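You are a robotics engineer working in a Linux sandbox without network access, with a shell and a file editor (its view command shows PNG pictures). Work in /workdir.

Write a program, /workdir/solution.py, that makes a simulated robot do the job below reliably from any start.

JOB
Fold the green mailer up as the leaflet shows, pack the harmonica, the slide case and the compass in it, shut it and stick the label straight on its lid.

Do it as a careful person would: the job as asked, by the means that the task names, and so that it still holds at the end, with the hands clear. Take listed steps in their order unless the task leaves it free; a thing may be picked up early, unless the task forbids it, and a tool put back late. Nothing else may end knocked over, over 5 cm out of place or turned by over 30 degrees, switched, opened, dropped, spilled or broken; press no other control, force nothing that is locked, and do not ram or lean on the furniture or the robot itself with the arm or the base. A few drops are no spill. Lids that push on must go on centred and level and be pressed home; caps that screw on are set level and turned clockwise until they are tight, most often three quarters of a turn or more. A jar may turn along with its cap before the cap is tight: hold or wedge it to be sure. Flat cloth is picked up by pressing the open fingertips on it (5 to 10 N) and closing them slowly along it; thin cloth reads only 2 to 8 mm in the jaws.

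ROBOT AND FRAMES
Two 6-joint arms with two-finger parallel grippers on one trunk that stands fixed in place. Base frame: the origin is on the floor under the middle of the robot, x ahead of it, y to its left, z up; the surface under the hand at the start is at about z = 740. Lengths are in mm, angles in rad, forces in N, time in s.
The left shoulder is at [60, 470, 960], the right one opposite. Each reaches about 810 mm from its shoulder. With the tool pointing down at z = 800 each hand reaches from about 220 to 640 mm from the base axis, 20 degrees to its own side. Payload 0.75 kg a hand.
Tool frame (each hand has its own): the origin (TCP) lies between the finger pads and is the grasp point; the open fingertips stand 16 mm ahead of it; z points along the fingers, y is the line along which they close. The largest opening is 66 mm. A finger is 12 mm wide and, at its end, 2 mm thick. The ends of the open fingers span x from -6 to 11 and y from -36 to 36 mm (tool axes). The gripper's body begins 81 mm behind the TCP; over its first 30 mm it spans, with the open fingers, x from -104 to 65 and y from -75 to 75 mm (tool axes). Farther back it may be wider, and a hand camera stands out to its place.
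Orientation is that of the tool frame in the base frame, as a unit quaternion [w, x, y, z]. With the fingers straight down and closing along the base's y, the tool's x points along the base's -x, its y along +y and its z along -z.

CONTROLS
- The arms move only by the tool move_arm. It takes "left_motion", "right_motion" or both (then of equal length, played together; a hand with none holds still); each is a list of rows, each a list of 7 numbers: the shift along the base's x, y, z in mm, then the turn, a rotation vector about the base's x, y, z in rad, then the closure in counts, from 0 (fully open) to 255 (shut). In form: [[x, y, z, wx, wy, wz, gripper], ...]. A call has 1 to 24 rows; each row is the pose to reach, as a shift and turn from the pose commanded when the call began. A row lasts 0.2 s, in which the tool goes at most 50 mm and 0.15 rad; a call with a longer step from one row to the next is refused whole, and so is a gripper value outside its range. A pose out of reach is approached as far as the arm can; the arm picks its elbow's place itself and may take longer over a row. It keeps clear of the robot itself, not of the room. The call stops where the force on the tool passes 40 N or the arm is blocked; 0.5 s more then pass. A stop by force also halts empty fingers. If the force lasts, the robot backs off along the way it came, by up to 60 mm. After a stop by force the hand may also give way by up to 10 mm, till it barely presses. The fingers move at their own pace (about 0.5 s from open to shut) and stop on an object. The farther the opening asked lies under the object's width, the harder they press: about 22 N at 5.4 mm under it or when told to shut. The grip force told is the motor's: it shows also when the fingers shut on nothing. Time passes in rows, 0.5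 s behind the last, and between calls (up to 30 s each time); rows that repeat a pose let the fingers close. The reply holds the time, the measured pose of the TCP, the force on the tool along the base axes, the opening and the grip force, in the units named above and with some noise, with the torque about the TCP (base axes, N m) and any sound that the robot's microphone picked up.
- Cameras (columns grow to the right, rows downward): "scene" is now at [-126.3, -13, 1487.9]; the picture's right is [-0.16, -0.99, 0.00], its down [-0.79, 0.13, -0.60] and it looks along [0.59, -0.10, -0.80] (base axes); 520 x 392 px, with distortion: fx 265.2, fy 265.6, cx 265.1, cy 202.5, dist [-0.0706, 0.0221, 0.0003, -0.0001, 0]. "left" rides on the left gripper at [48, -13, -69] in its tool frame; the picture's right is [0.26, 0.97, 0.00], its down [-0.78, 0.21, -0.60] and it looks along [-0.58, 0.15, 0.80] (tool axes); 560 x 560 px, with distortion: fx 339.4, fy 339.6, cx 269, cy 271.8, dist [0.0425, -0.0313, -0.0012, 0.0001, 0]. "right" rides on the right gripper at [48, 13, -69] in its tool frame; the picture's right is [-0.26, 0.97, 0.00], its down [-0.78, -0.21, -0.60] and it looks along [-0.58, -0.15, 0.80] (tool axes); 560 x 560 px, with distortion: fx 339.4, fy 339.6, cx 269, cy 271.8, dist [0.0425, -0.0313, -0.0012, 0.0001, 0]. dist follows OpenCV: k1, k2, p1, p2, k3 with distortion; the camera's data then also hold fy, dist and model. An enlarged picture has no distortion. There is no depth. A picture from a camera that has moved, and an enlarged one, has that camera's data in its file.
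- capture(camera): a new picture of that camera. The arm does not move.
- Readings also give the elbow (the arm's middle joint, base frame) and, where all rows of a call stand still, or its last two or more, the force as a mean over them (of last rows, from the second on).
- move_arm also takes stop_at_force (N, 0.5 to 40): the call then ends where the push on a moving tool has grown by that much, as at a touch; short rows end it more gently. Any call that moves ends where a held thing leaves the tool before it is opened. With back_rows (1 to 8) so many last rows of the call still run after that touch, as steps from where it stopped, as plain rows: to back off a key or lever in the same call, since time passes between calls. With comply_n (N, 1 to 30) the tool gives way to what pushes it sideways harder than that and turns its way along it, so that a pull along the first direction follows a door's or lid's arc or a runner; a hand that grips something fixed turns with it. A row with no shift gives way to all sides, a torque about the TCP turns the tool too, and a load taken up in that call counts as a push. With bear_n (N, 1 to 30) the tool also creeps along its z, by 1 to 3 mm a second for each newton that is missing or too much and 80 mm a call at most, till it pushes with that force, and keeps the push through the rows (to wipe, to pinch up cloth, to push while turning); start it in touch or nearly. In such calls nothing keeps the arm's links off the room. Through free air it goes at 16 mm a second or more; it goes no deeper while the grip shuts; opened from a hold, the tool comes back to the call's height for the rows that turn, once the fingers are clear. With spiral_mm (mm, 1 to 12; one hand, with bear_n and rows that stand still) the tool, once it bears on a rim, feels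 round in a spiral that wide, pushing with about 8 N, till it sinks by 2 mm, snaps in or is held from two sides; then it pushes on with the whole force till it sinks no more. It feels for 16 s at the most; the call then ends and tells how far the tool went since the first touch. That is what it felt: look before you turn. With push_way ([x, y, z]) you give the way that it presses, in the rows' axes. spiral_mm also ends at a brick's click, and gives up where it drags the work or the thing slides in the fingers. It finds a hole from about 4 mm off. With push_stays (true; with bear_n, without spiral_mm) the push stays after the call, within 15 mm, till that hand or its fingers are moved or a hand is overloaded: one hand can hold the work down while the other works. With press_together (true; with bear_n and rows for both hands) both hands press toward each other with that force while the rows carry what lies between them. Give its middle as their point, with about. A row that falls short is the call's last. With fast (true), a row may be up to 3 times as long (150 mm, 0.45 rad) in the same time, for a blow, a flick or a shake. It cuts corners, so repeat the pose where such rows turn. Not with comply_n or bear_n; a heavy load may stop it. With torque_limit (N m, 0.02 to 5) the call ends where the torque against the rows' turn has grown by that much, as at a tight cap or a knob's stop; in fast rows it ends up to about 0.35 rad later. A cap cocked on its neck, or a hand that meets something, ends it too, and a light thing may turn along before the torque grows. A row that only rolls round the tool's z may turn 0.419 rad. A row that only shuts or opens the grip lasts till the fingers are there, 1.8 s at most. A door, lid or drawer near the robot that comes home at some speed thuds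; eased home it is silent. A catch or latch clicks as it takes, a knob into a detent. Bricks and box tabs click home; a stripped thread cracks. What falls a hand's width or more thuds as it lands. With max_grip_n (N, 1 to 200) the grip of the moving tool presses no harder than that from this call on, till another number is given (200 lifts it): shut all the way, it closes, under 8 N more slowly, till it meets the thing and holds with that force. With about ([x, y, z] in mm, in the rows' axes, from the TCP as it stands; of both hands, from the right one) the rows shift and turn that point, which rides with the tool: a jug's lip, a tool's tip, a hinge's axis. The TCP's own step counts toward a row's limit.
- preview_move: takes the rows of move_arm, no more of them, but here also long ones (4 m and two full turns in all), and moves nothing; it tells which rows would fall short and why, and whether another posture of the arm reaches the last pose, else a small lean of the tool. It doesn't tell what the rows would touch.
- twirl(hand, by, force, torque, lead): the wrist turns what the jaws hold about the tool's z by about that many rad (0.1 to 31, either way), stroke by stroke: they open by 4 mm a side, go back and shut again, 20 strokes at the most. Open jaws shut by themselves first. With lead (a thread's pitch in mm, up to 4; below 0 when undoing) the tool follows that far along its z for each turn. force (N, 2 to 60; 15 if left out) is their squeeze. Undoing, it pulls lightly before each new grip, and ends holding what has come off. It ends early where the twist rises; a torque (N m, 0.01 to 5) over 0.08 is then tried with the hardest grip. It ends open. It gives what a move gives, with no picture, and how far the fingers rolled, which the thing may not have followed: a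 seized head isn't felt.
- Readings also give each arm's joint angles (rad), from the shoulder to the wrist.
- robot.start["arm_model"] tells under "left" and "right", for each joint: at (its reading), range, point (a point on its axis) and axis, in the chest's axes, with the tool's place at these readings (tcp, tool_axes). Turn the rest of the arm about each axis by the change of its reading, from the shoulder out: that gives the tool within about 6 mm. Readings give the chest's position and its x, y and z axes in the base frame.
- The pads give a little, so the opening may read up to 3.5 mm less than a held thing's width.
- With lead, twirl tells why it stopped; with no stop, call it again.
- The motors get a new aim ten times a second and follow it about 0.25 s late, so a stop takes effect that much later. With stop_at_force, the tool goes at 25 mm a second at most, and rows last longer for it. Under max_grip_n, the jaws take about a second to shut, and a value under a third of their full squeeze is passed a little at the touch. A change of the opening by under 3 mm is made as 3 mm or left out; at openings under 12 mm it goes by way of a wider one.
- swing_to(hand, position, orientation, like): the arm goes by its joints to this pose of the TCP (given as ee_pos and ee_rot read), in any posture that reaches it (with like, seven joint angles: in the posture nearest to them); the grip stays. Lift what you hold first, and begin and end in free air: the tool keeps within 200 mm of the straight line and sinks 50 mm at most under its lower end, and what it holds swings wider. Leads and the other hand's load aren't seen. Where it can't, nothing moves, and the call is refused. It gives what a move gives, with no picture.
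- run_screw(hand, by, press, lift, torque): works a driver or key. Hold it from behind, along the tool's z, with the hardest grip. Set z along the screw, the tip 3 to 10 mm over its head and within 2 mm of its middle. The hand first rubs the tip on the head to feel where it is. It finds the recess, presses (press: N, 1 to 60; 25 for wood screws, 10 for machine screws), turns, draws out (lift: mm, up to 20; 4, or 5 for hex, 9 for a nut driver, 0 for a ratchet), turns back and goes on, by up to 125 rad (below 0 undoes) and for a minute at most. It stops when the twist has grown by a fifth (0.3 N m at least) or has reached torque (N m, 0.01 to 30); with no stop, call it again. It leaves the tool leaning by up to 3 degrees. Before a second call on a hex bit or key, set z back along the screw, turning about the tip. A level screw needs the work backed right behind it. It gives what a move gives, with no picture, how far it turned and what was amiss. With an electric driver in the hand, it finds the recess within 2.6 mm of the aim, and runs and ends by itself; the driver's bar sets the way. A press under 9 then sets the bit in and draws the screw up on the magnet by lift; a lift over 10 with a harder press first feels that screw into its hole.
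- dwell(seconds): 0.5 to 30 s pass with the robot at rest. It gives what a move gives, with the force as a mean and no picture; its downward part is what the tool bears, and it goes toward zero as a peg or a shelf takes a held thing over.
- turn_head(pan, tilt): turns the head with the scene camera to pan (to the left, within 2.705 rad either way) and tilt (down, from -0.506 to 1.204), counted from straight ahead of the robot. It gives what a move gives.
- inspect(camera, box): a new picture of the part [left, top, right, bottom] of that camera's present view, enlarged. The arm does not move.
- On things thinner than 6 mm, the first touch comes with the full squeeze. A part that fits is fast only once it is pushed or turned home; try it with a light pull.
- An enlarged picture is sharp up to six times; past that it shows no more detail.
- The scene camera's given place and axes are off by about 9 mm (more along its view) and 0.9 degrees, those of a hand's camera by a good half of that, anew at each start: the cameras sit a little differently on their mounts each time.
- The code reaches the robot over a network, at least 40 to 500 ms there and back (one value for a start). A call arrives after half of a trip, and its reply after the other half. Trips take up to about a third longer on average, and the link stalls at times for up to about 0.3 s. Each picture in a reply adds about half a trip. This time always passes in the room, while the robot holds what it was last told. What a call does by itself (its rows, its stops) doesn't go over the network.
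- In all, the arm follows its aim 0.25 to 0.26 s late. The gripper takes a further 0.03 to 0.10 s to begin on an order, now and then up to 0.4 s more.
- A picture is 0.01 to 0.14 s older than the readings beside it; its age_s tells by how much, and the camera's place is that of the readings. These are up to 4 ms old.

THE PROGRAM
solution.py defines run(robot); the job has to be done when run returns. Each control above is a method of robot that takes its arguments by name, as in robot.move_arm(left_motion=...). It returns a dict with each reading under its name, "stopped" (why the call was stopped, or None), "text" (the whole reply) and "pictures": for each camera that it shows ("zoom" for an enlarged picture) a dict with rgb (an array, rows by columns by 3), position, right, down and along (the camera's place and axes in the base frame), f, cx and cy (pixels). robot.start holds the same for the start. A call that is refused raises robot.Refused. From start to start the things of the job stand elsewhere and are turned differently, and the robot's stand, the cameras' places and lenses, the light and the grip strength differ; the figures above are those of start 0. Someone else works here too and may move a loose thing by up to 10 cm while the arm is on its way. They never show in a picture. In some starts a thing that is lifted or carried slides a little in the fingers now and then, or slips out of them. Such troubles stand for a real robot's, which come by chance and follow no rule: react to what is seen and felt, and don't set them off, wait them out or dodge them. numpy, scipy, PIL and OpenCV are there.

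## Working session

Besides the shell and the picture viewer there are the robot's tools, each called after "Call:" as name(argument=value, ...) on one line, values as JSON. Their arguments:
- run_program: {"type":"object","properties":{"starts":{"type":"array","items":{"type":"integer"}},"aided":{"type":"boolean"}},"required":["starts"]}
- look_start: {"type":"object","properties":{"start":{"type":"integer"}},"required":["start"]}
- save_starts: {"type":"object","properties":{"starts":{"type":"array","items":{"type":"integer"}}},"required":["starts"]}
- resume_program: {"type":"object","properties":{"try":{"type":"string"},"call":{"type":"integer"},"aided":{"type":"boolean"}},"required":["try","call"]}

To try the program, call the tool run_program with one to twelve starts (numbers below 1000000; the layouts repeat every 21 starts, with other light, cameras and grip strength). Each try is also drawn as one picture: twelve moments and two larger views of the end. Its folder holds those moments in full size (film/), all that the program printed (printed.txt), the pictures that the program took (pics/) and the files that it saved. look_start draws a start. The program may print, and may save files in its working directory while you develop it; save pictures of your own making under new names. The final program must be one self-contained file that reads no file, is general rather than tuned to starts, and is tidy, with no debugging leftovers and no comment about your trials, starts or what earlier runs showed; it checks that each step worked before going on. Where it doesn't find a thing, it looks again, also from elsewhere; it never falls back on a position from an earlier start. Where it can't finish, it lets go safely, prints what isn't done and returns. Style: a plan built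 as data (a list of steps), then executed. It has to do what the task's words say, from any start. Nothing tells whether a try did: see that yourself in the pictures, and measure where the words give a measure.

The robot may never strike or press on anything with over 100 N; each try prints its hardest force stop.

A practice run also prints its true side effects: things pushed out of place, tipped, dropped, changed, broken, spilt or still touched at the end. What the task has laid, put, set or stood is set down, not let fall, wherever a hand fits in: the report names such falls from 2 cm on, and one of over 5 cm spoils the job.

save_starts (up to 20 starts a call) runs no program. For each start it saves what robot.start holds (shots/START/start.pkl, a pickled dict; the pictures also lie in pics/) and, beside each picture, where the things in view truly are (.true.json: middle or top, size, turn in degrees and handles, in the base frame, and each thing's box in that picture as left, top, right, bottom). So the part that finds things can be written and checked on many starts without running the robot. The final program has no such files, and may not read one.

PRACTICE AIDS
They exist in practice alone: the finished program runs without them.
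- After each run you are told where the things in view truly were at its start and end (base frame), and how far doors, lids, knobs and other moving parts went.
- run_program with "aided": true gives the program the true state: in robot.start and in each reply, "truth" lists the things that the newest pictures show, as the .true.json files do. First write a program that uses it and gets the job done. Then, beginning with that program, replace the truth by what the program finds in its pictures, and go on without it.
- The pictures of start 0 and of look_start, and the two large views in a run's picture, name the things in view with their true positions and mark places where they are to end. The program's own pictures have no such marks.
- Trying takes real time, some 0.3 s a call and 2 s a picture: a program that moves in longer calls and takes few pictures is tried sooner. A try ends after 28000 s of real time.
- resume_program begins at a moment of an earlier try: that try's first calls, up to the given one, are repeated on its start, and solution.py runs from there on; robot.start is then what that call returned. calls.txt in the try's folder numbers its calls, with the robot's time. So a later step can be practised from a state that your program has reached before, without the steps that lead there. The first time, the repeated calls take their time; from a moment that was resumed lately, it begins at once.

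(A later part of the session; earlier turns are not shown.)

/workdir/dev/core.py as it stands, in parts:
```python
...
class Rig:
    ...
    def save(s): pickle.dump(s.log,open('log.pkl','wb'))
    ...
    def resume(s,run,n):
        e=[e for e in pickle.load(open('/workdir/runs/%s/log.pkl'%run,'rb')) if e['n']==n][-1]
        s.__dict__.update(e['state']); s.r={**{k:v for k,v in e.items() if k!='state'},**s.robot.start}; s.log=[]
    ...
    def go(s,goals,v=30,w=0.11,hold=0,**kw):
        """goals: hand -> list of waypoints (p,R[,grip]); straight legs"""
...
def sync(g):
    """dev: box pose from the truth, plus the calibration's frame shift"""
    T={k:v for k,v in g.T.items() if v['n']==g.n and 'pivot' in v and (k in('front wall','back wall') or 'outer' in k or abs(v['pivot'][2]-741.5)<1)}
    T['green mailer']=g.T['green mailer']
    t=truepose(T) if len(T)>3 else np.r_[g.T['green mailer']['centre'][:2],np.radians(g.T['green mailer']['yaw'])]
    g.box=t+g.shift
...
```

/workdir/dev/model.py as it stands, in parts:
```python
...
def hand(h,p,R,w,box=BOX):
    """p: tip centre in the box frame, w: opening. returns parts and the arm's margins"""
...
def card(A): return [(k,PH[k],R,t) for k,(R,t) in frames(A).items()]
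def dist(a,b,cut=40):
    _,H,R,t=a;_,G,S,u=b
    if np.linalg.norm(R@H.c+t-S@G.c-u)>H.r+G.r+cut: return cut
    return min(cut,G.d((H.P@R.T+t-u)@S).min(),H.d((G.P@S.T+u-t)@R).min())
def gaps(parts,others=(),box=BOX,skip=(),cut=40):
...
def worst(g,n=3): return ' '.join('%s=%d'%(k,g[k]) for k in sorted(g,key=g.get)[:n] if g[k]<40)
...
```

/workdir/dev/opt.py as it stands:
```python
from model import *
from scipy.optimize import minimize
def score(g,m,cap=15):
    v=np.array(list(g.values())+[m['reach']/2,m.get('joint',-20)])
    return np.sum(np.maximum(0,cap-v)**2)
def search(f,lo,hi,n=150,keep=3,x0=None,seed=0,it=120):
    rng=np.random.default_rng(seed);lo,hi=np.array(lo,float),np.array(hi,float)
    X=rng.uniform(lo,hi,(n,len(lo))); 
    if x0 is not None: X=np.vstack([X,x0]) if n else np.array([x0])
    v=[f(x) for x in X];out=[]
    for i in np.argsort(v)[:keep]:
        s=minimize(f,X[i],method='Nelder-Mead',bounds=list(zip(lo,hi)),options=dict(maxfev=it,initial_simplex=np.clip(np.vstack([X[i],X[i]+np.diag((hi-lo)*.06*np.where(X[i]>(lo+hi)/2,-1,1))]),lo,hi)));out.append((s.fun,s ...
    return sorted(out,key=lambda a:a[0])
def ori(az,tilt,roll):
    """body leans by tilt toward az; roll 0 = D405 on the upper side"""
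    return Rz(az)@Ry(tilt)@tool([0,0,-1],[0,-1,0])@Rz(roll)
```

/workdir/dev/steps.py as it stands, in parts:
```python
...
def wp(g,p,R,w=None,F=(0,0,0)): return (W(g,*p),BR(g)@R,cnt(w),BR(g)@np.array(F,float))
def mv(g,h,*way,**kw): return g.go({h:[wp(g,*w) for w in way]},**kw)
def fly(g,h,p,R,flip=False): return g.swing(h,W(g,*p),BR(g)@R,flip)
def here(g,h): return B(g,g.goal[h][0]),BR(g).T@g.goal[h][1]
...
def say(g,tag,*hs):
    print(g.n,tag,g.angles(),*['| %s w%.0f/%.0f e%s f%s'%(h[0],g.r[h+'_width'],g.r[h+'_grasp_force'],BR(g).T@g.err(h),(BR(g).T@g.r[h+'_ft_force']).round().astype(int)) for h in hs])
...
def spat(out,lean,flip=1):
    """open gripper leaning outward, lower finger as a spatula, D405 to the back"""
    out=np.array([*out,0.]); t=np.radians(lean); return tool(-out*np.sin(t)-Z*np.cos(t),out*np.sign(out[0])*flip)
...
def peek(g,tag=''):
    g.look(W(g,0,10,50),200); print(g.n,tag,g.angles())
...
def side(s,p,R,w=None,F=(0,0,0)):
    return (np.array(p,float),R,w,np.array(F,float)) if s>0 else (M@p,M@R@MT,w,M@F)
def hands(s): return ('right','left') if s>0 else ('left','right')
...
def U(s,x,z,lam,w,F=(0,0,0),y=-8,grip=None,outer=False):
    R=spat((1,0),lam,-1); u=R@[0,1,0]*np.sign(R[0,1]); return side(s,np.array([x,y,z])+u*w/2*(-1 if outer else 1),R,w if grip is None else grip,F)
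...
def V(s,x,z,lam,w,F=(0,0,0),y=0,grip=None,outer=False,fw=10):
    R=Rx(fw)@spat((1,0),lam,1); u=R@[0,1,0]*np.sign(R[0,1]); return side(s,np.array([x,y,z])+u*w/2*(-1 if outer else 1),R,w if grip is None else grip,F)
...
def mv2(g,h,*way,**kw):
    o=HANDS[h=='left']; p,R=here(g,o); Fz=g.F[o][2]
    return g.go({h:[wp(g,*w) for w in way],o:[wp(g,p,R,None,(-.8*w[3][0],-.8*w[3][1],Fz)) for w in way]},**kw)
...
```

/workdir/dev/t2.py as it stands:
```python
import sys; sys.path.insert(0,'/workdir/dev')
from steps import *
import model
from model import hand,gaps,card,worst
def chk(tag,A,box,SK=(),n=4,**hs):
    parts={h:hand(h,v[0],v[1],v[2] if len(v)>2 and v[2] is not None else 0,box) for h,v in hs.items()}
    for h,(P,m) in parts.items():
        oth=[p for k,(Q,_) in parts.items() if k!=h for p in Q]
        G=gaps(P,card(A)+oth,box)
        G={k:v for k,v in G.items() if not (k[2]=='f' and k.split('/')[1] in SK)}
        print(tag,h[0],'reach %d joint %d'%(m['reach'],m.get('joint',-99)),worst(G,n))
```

```bash
cd /workdir
cat > dev/t1.py <<'E'
import sys; sys.path.insert(0,'/workdir/dev')
from t2 import *
from opt import search,score
cfg=((1,(355,30,-np.pi/2),dict(F=84,B=86,lfe=79,lbe=79,ro=90,rt=65,ri=115,rfe=90,rbe=90)),(-1,(355,-68,-np.pi/2),dict(F=88,B=91,fe=90,be=90,ro=90,rt=80,ri=100,lo=90,lt=62,li=118)))
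C=[card(A) for _,_,A in cfg]
def ev(x,show=False):
    ya,fw,yb,az,t,ro=x; tot=0
    for (s,box,A),cd in zip(cfg,C):
        h,o=hands(s)
        pa=V(s,100,18,0,9,y=ya,outer=True,fw=fw); pb=side(s,(94+4*np.sin(np.radians(t)),yb,65),ori(az,t,ro),0)
        Pa,ma=hand(h,pa[0],pa[1],9,box); Pb,mb=hand(o,pb[0],pb[1],0,box)
        Gb={k:v for k,v in gaps(Pb,cd+Pa,box).items() if not(k[2]=='f' and k.split('/')[1] in('rt','ri','ro','lt','li','lo','rfe','lfe','rbe','lbe'))}
        Ga={k:v for k,v in gaps(Pa,cd,box).items() if not(k[2]=='f' and k.split('/')[1] in('rt','ri','ro','lt','li','lo','rfe','lfe','rbe','lbe','base'))}
        tot+=score(Gb,mb,20)+score(Ga,ma,16)
        if show: print('  ',s,worst(Gb,5),'reach %d joint %d'%(mb['reach'],mb.get('joint',-99)),'|',worst(Ga,2),'joint %d'%ma.get('joint',-99))
    return tot+.02*t*t*.2
for f,x in search(ev,[-25,0,-40,150,25,-180],[30,35,40,260,70,180],n=120,keep=3,it=150):
    print(round(f),x.round()); ev(x,True)
E
time python dev/t1.py
```

```text
3509 [ 23.   5. -40. 195.  52.  15.]
   1 l:rail/r:rail=0 l:f-/r:d405=2 l:f+/r:d405=8 l:f-/F=8 l:cam/F=9 reach 164 joint 23 | r:cam/rw=0 r:cam/L=5 joint 26
   -1 r:rail/l:rail=0 r:f+/l:d405=2 r:f+/F=7 r:f-/l:d405=8 r:cam/F=9 reach 196 joint 14 | l:cam/lw=-1 l:cam/L=5 joint 20
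3763 [-17.  12.  19. 185.  68.   2.]
   1 l:rail/r:rail=-1 l:rail/L=0 l:f-/r:f-=5 l:f-/r:rail=5 l:body/L=16 reach 138 joint 22 | r:d405/robot=0 r:f-/F=8 joint 31
   -1 r:rail/l:rail=-1 r:rail/L=0 r:f+/l:f+=5 r:f+/l:rail=5 r:body/L=7 reach 165 joint 24 | l:d405/robot=0 l:f+/F=5 joint 26
4403 [ 11.  34.  24. 187.  37.  99.]
   1 l:cam/L=-1 l:f-/r:f-=7 l:f+/r:f-=9 l:d405/r:rail=9 l:f+/r:cam=10 reach 89 joint 19 | r:d405/robot=-8 r:f-/F=6 joint 30
   -1 r:cam/L=0 r:f+/l:f+=7 r:f+/L=8 r:f-/l:f+=9 r:f-/L=9 reach 119 joint 8 | l:d405/robot=-8 l:f+/F=2 joint 25
real	0m10.354s
user	0m10.354s
sys	0m0.088s
```

```bash
cd /workdir; cat > dev/t1.py <<'E'
import sys; sys.path.insert(0,'/workdir/dev')
from t2 import *
from opt import search,score
cfg=((1,(400,30,-np.pi/2),dict(F=84,B=86,lfe=79,lbe=79,ro=90,rt=65,ri=115,rfe=90,rbe=90)),(-1,(400,-68,-np.pi/2),dict(F=88,B=91,fe=90,be=90,ro=90,rt=80,ri=100,lo=90,lt=62,li=118)))
C=[card(A) for _,_,A in cfg]
flip=int(sys.argv[1])
def ev(x,show=False):
    ya,za,fw,yb,az,t,ro=x; tot=0
    for (s,box,A),cd in zip(cfg,C):
        h,o=hands(s)
        pa=side(s,(95.5,ya,za),Rx(fw)@spat((1,0),4,flip),9); pb=side(s,(94+4*np.sin(np.radians(t)),yb,65),ori(az,t,ro),0)
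        Pa,ma=hand(h,pa[0],pa[1],9,box); Pb,mb=hand(o,pb[0],pb[1],0,box)
        Gb={k:v for k,v in gaps(Pb,cd+Pa,box).items() if not(k[2]=='f' and k.split('/')[1] in('rt','ri','ro','lt','li','lo','rfe','lfe','rbe','lbe'))}
        Ga={k:v for k,v in gaps(Pa,cd,box).items() if not(k[2]=='f' and k.split('/')[1] in('rt','ri','ro','lt','li','lo','rfe','lfe','rbe','lbe','base'))}
        tot+=score(Gb,mb,16)+score(Ga,ma,14)
        if show: print('  ',s,worst(Gb,5),'reach %d joint %d'%(mb['reach'],mb.get('joint',-99)),'|',worst(Ga,3),'joint %d'%ma.get('joint',-99))
    return tot+.002*t*t
for f,x in search(ev,[-35,16,0,-45,140,15,-180],[45,42,60,45,280,72,180],n=1200,keep=6,it=350)[:4]:
    print(round(f),x.round()); ev(x,True)
E
time (python dev/t1.py 1 > /tmp/a.txt & python dev/t1.py -1 > /tmp/b.txt; wait); cat /tmp/a.txt /tmp/b.txt
```

```text
718 [-21.  42.  18.  15. 184.  72. -91.]
   1 l:brk/L=0 l:d405/L=8 l:f-/r:f-=13 l:f+/r:f-=15 l:d405/B=15 reach 108 joint 17 | r:f-/F=12 r:f+/F=12 r:d405/robot=29 joint 34
   -1 r:brk/L=0 r:arm/rw=10 r:f+/L=11 r:f+/l:f+=13 r:f-/L=13 reach 133 joint 20 | l:f+/F=10 l:f-/F=10 l:d405/robot=29 joint 28
758 [-15.  32.  25.  17. 182.  66.  92.]
   1 l:cam/L=-1 l:f+/r:f-=12 l:d405/r:rail=14 l:f-/r:f-=14 l:cam/B=15 reach 104 joint 19 | r:f-/F=7 r:f+/F=11 r:d405/robot=23 joint 33
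   -1 r:cam/L=0 r:f-/l:f+=12 r:f-/L=13 r:f+/L=13 r:f+/B=13 reach 130 joint 22 | l:f+/F=4 l:f-/F=10 l:d405/robot=23 joint 28
839 [-13.  30.  24.  10. 183.  72.   1.]
   1 l:rail/L=0 l:f-/r:f-=8 l:rail/r:rail=9 l:rail/F=14 l:rail/B=15 reach 112 joint 17 | r:f-/F=7 r:f+/F=12 r:d405/robot=26 joint 32
   -1 r:rail/L=1 r:f+/l:f+=8 r:rail/l:rail=9 r:arm/rw=14 r:rail/F=14 reach 137 joint 20 | l:f+/F=5 l:f-/F=11 l:d405/robot=26 joint 27
991 [ 18.  34.   1. -38. 179.  63. 107.]
   1 l:f-/F=6 l:cam/r:rail=10 l:f+/r:f-=10 l:f+/r:rail=11 l:f+/F=12 reach 131 joint 23 | r:cam/rw=0 r:cam/L=11 r:f+/rw=19 joint 23
   -1 r:f+/F=4 r:f-/F=9 r:cam/l:rail=10 r:f-/l:f+=10 r:rail/F=10 reach 158 joint 27 | l:cam/lw=0 l:f-/lw=11 l:f+/L=11 joint 17
740 [-14.  42.  33.  15. 184.  68. -88.]
   1 l:brk/L=0 l:d405/L=6 l:cam/r:rail=13 l:f+/r:f+=14 l:f-/r:f+=14 reach 107 joint 18 | r:f+/F=9 r:f-/F=11 r:d405/T=26 joint 34
   -1 r:brk/L=0 r:arm/rw=12 r:f+/L=12 r:f-/L=13 r:f-/B=13 reach 133 joint 21 | l:f-/F=7 l:f+/F=10 l:d405/T=12 joint 29
815 [-10.  42.  35.  12. 183.  67.   7.]
   1 l:rail/L=0 l:rail/r:rail=8 l:f-/r:f+=12 l:rail/F=15 l:f-/r:f-=17 reach 107 joint 19 | r:f+/F=9 r:f-/F=12 r:cam/F=25 joint 33
   -1 r:rail/L=0 r:rail/l:rail=8 r:body/L=9 r:body/rw=11 r:f+/l:f-=12 reach 133 joint 22 | l:f-/F=8 l:f+/F=11 l:d405/T=16 joint 29
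829 [-15.  30.  30.  14. 181.  66.  91.]
   1 l:cam/L=0 l:f+/r:f+=13 l:f-/r:f+=14 l:cam/B=15 l:d405/r:rail=15 reach 102 joint 18 | r:f+/F=4 r:f-/F=11 r:d405/T=19 joint 32
   -1 r:cam/L=1 r:f-/l:f-=13 r:arm/rw=14 r:f+/B=14 r:f+/L=14 reach 127 joint 22 | l:f-/F=1 l:d405/T=8 l:f+/F=10 joint 28
851 [ 11.  41.   0. -39. 273.  44.  98.]
   1 l:f-/F=10 l:f+/r:cam=12 l:f+/F=14 l:f-/r:f+=25 l:body/robot=25 reach 27 joint 11 | r:brk/L=1 r:brk/rw=4 r:brk/T=6 joint 24
   -1 r:f+/F=9 r:f-/F=12 r:f-/l:cam=12 r:f+/l:f-=25 r:body/robot=25 reach 63 joint 19 | l:brk/L=1 l:brk/lw=4 l:brk/T=6 joint 18
real	0m52.106s
user	1m43.303s
sys	0m0.094s
```

```bash
cd /workdir; cat > dev/t1.py <<'E'
import sys; sys.path.insert(0,'/workdir/dev')
from t2 import *
from opt import search,score
cfg=((1,(385,30,-np.pi/2),dict(F=84,B=86,lfe=79,lbe=79,ro=90,rt=65,ri=115,rfe=90,rbe=90)),(-1,(385,-68,-np.pi/2),dict(F=88,B=91,fe=90,be=90,ro=90,rt=80,ri=100,lo=90,lt=62,li=118)))
C=[card(A) for _,_,A in cfg]
za=int(sys.argv[1])
def ev(x,show=False):
    ya,fw,yb,az,t,ro=x; v=[]
    for (s,box,A),cd in zip(cfg,C):
        h,o=hands(s)
        pa=side(s,(95.5,ya,za),Rx(fw)@spat((1,0),3,1),9); pb=side(s,(97,yb,65),ori(az,t,ro),0)
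        Pa,ma=hand(h,pa[0],pa[1],9,box); Pb,mb=hand(o,pb[0],pb[1],0,box)
        Gb={k:v for k,v in gaps(Pb,cd+Pa,box).items() if not(k[2]=='f' and k.split('/')[1] in('rt','ri','ro','lt','li','lo','rfe','lfe','rbe','lbe'))}
        Ga={k:v for k,v in gaps(Pa,cd,box).items() if not(k[2]=='f' and k.split('/')[1] in('rt','ri','ro','lt','li','lo','rfe','lfe','rbe','lbe','base'))}
        v+=[d+(4 if k.split('/')[1] in('L','T','rw','lw','F') else 0) for G in(Ga,Gb) for k,d in G.items()]+[mb.get('joint',-9),ma.get('joint',-9)]
        if show: print('  ',s,worst(Gb,5),'reach %d joint %d'%(mb['reach'],mb.get('joint',-99)),'|',worst(Ga,3),'joint %d'%ma.get('joint',-99))
    return np.log(np.exp(-np.array(v)/1.5).sum())*1.5
for f,x in search(ev,[-35,0,0,170,50,60],[10,35,40,205,72,130],n=300,keep=3,it=400)[:2]:
    print(za,round(f,1),x.round()); ev(x,True)
E
time (python dev/t1.py 20 > /tmp/a.txt & python dev/t1.py 32 > /tmp/b.txt; wait); cat /tmp/a.txt /tmp/b.txt
```

```text
20 -2.5 [-23.  11.  18. 180.  59.  89.]
   1 l:cam/L=0 l:d405/r:rail=8 l:f+/r:f-=8 l:f+/r:rail=10 l:f-/r:f-=11 reach 104 joint 21 | r:f-/F=5 r:f+/F=10 r:d405/robot=27 joint 31
   -1 r:cam/L=0 r:d405/l:rail=8 r:body/T=8 r:body/L=8 r:f-/l:f+=8 reach 130 joint 25 | l:f+/F=3 l:f-/F=10 l:d405/robot=27 joint 25
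20 -2.3 [ -8.  21.  33. 188.  69.  94.]
   1 l:cam/L=0 l:d405/r:rail=7 l:f-/B=10 l:f-/L=10 l:f+/r:f-=11 reach 119 joint 19 | r:f-/F=6 r:f+/F=12 r:d405/robot=20 joint 31
   -1 r:cam/L=0 r:f-/L=5 r:f+/L=5 r:f+/B=7 r:d405/l:rail=7 reach 145 joint 23 | l:f+/F=4 l:f-/F=11 l:d405/robot=20 joint 26
32 -2.6 [ -8.  28.  15. 181.  66.  92.]
   1 l:cam/L=0 l:f+/r:f-=9 l:f-/r:f-=9 l:d405/r:rail=14 l:cam/B=15 reach 114 joint 20 | r:f-/F=7 r:d405/robot=9 r:f+/F=11 joint 33
   -1 r:cam/L=0 r:f-/l:f+=9 r:f+/l:f+=9 r:arm/rw=13 r:arm/L=13 reach 140 joint 23 | l:f+/F=5 l:d405/robot=9 l:f-/F=11 joint 28
32 -2.3 [-10.  22.  32. 188.  68.  94.]
   1 l:cam/L=0 l:d405/r:rail=7 l:f-/B=10 l:f-/L=10 l:cam/B=13 reach 118 joint 19 | r:f-/F=10 r:f+/F=12 r:d405/robot=16 joint 33
   -1 r:cam/L=0 r:f-/L=5 r:f+/L=5 r:f+/B=7 r:d405/l:rail=7 reach 144 joint 23 | l:f+/F=8 l:f-/F=11 l:d405/robot=16 joint 28
real	0m25.795s
user	0m50.365s
sys	0m0.108s
```

```bash
cd /workdir
cat >> dev/steps.py <<'E'
def both(g,ways,**kw): return g.go({h:[wp(g,*w) for w in way] for h,way in ways.items()},**kw)
def SA(s,z,lam,w,F=(0,0,0),x=101): return U(s,x,z,lam,w,F,y=14,outer=True)
def straddle(g,s):
    h,o=hands(s); I=(-2,0,0)
    def P(x,z,lam,w,F=I): return U(s,x,z,lam,w,F,y=14)
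    fly(g,h,*P(225,130,54,0)[:2]); sync(g)
    mv(g,h,P(220,110,54,64,(0,0,0)),P(205,68,54,64,(0,0,0)),v=20)
    mv2(g,h,P(165,70,55,66),P(135,78,56,66),P(105,82,57,66),v=9); peek(g,'b')
    mv2(g,h,SA(s,27,60,66,I),v=6); peek(g,'c')
    mv2(g,h,SA(s,25,62,52,I),SA(s,23,62,38,I),SA(s,23,62,38,(-2,0,-8)),v=4); peek(g,'d'); say(g,'',h)
def SB(s,th,F=0,dn=3.5,d=46,y=-14):
    t=np.radians(th); e=np.array([-np.cos(t),0,-np.sin(t)]); n=np.array([-np.sin(t),0,np.cos(t)])
    return side(s,np.array([92,y,61.5])+d*e+dn*n,Rx(8)@spat((1,0),-33,1),0,-F*n)
def tuck(g,s):
    h,o=hands(s)
    fly(g,o,*SB(s,0,dn=70)[:2]); peek(g); sync(g)
    mv(g,o,SB(s,0,dn=20),SB(s,10),v=15); mv(g,o,SB(s,30,1),SB(s,45,2),SB(s,60,2),v=6); peek(g,'60'); say(g,'',o,h)
    both(g,{o:[SB(s,68,4),SB(s,80,10),SB(s,90,14)],h:[SA(s,24,62,42,(-4,0,0)),SA(s,24,62,44,(-9,0,0)),SA(s,24,62,44,(-13,0,0))]},v=3); peek(g,'90'); say(g,'',o,h)
    for F in (6,12,18,24,30):
        r=both(g,{o:[SB(s,90,7)],h:[SA(s,23,62,38,(-7,0,-F))]},v=3,hold=1); say(g,'press %d'%F,o,h); peek(g)
        if 'click' in r['text']: break
E
cat > dev/t1.py <<'E'
import sys; sys.path.insert(0,'/workdir/dev')
from t2 import *
for s,box,A in ((1,(365,-30,-np.pi/2),dict(F=76,B=76,lfe=79,lbe=79,ro=90,rt=65,ri=115,rfe=90,rbe=90)),(-1,(365,-68,-np.pi/2),dict(F=88,B=91,fe=90,be=90,ro=90,rt=80,ri=100,lo=90,lt=62,li=118))):
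    h,o=hands(s)
    for th in (0,45,90):
        chk('s%d %d'%(s,th),A,box,('rt','ri','ro','lt','li','lo','rfe','lfe','rbe','lbe','base'),5,**{h:SA(s,23,62,38),o:SB(s,th)})
    chk('holder',A,box,('rt','ri','ro','lt','li','lo','rfe','lfe','rbe','lbe','base'),5,**{h:SA(s,27,60,66),o:side(s,(-24,9,4),ori(240,20,148),0)})
E
python dev/t1.py
cat > solution.py <<'E'
import sys; sys.path.insert(0,'/workdir/dev')
from steps import *
def run(robot):
    g=Rig(robot); g.resume('057_start11',336); g.mute=('right front ear','right back ear','left front ear','left back ear','right outer wall','right wall top','right inner wall')
    s=-1; h,o=hands(s)
    try:
        straddle(g,s); p,R=here(g,o); mv(g,o,(p,R,40),hold=1); mv(g,o,(p+Z*70,R,40),v=25); tuck(g,s)
    finally: g.save()
E
python dev/dry.py
```

```text
s1 0 r reach 228 joint 30 r:rail/table=19 r:f+/l:f-=27 r:f+/l:f+=30 r:d405/rw=31 r:f-/B=32
s1 0 l reach 91 joint 27 l:d405/robot=27 l:f-/r:f+=27 l:f+/r:f+=30 l:rail/F=31 l:f-/F=33
s1 45 r reach 228 joint 30 r:rail/table=19 r:f+/l:f+=25 r:d405/rw=31 r:f-/B=32 r:f-/l:f+=32
s1 45 l reach 82 joint 22 l:f-/F=20 l:f+/F=24 l:d405/robot=24 l:f+/r:f+=25 l:rail/F=26
s1 90 r reach 228 joint 30 r:f+/l:f+=9 r:f-/l:f+=16 r:f-/l:f-=17 r:f+/l:f-=18 r:rail/table=19
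s1 90 l reach 54 joint 15 l:f+/r:f+=9 l:f+/r:f-=16 l:f-/r:f-=17 l:f-/F=17 l:f-/r:f+=18
holder r reach 227 joint 34 r:d405/rw=22 r:f+/l:rail=32 r:f-/B=33 r:f-/L=34 r:f+/rw=35
holder l reach 90 joint 22 l:rail/lfe=13 l:d405/F=24 l:d405/robot=25 l:f-/F=26 l:rail/F=27
s-1 0 l reach 177 joint 26 l:f-/lw=8 l:rail/lw=13 l:rail/table=19 l:f-/B=20 l:f-/L=21
s-1 0 r reach 171 joint 6 r:cam/L=14 r:cam/T=16 r:f+/F=22 r:f-/F=26 r:d405/robot=27
s-1 45 l reach 177 joint 26 l:f-/lw=8 l:rail/lw=13 l:rail/table=19 l:f-/B=20 l:f-/L=21
s-1 45 r reach 163 joint 1 r:f+/F=8 r:rail/F=12 r:f-/F=13 r:cam/L=15 r:rail/ri=22
s-1 90 l reach 177 joint 26 l:f-/lw=8 l:f-/r:f-=9 l:rail/lw=13 l:f+/r:f-=16 l:f+/r:f+=17
s-1 90 r reach 137 joint 8 r:f+/F=5 r:f-/F=8 r:f-/l:f-=9 r:rail/F=11 r:cam/L=15
holder l reach 173 joint 28 l:f-/lw=8 l:rail/lw=13 l:f-/L=15 l:f+/B=26 l:d405/lw=28
holder r reach 173 joint 34 r:cam/L=11 r:rail/ro=14 r:rail/rt=14 r:rail/F=14 r:rail/ri=15
tuck:323 right joint6 0
both:307 right joint6 1
both:307 left table -14
dry done
```

```bash
cd /workdir; cat solution.py; wc -l dev/*.py
```

```text
import sys; sys.path.insert(0,'/workdir/dev')
from steps import *
def run(robot):
    g=Rig(robot); g.resume('057_start11',336); g.mute=('right front ear','right back ear','left front ear','left back ear','right outer wall','right wall top','right inner wall')
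    s=-1; h,o=hands(s)
    try:
        straddle(g,s); p,R=here(g,o); mv(g,o,(p,R,40),hold=1); mv(g,o,(p+Z*70,R,40),v=25); tuck(g,s)
    finally: g.save()
   68 dev/blank.py
   14 dev/body.py
   21 dev/cal1.py
   24 dev/cal2.py
  243 dev/core.py
   48 dev/dry.py
   56 dev/geo.py
   24 dev/kin.py
    8 dev/lg.py
   94 dev/model.py
   16 dev/opt.py
   13 dev/plot.py
   20 dev/rect.py
   50 dev/rig.py
   12 dev/sheet.py
  327 dev/steps.py
   20 dev/sv1.py
   15 dev/sv2.py
    7 dev/t1.py
   11 dev/t2.py
   21 dev/t3.py
   18 dev/t4.py
   13 dev/top.py
 1143 total
```

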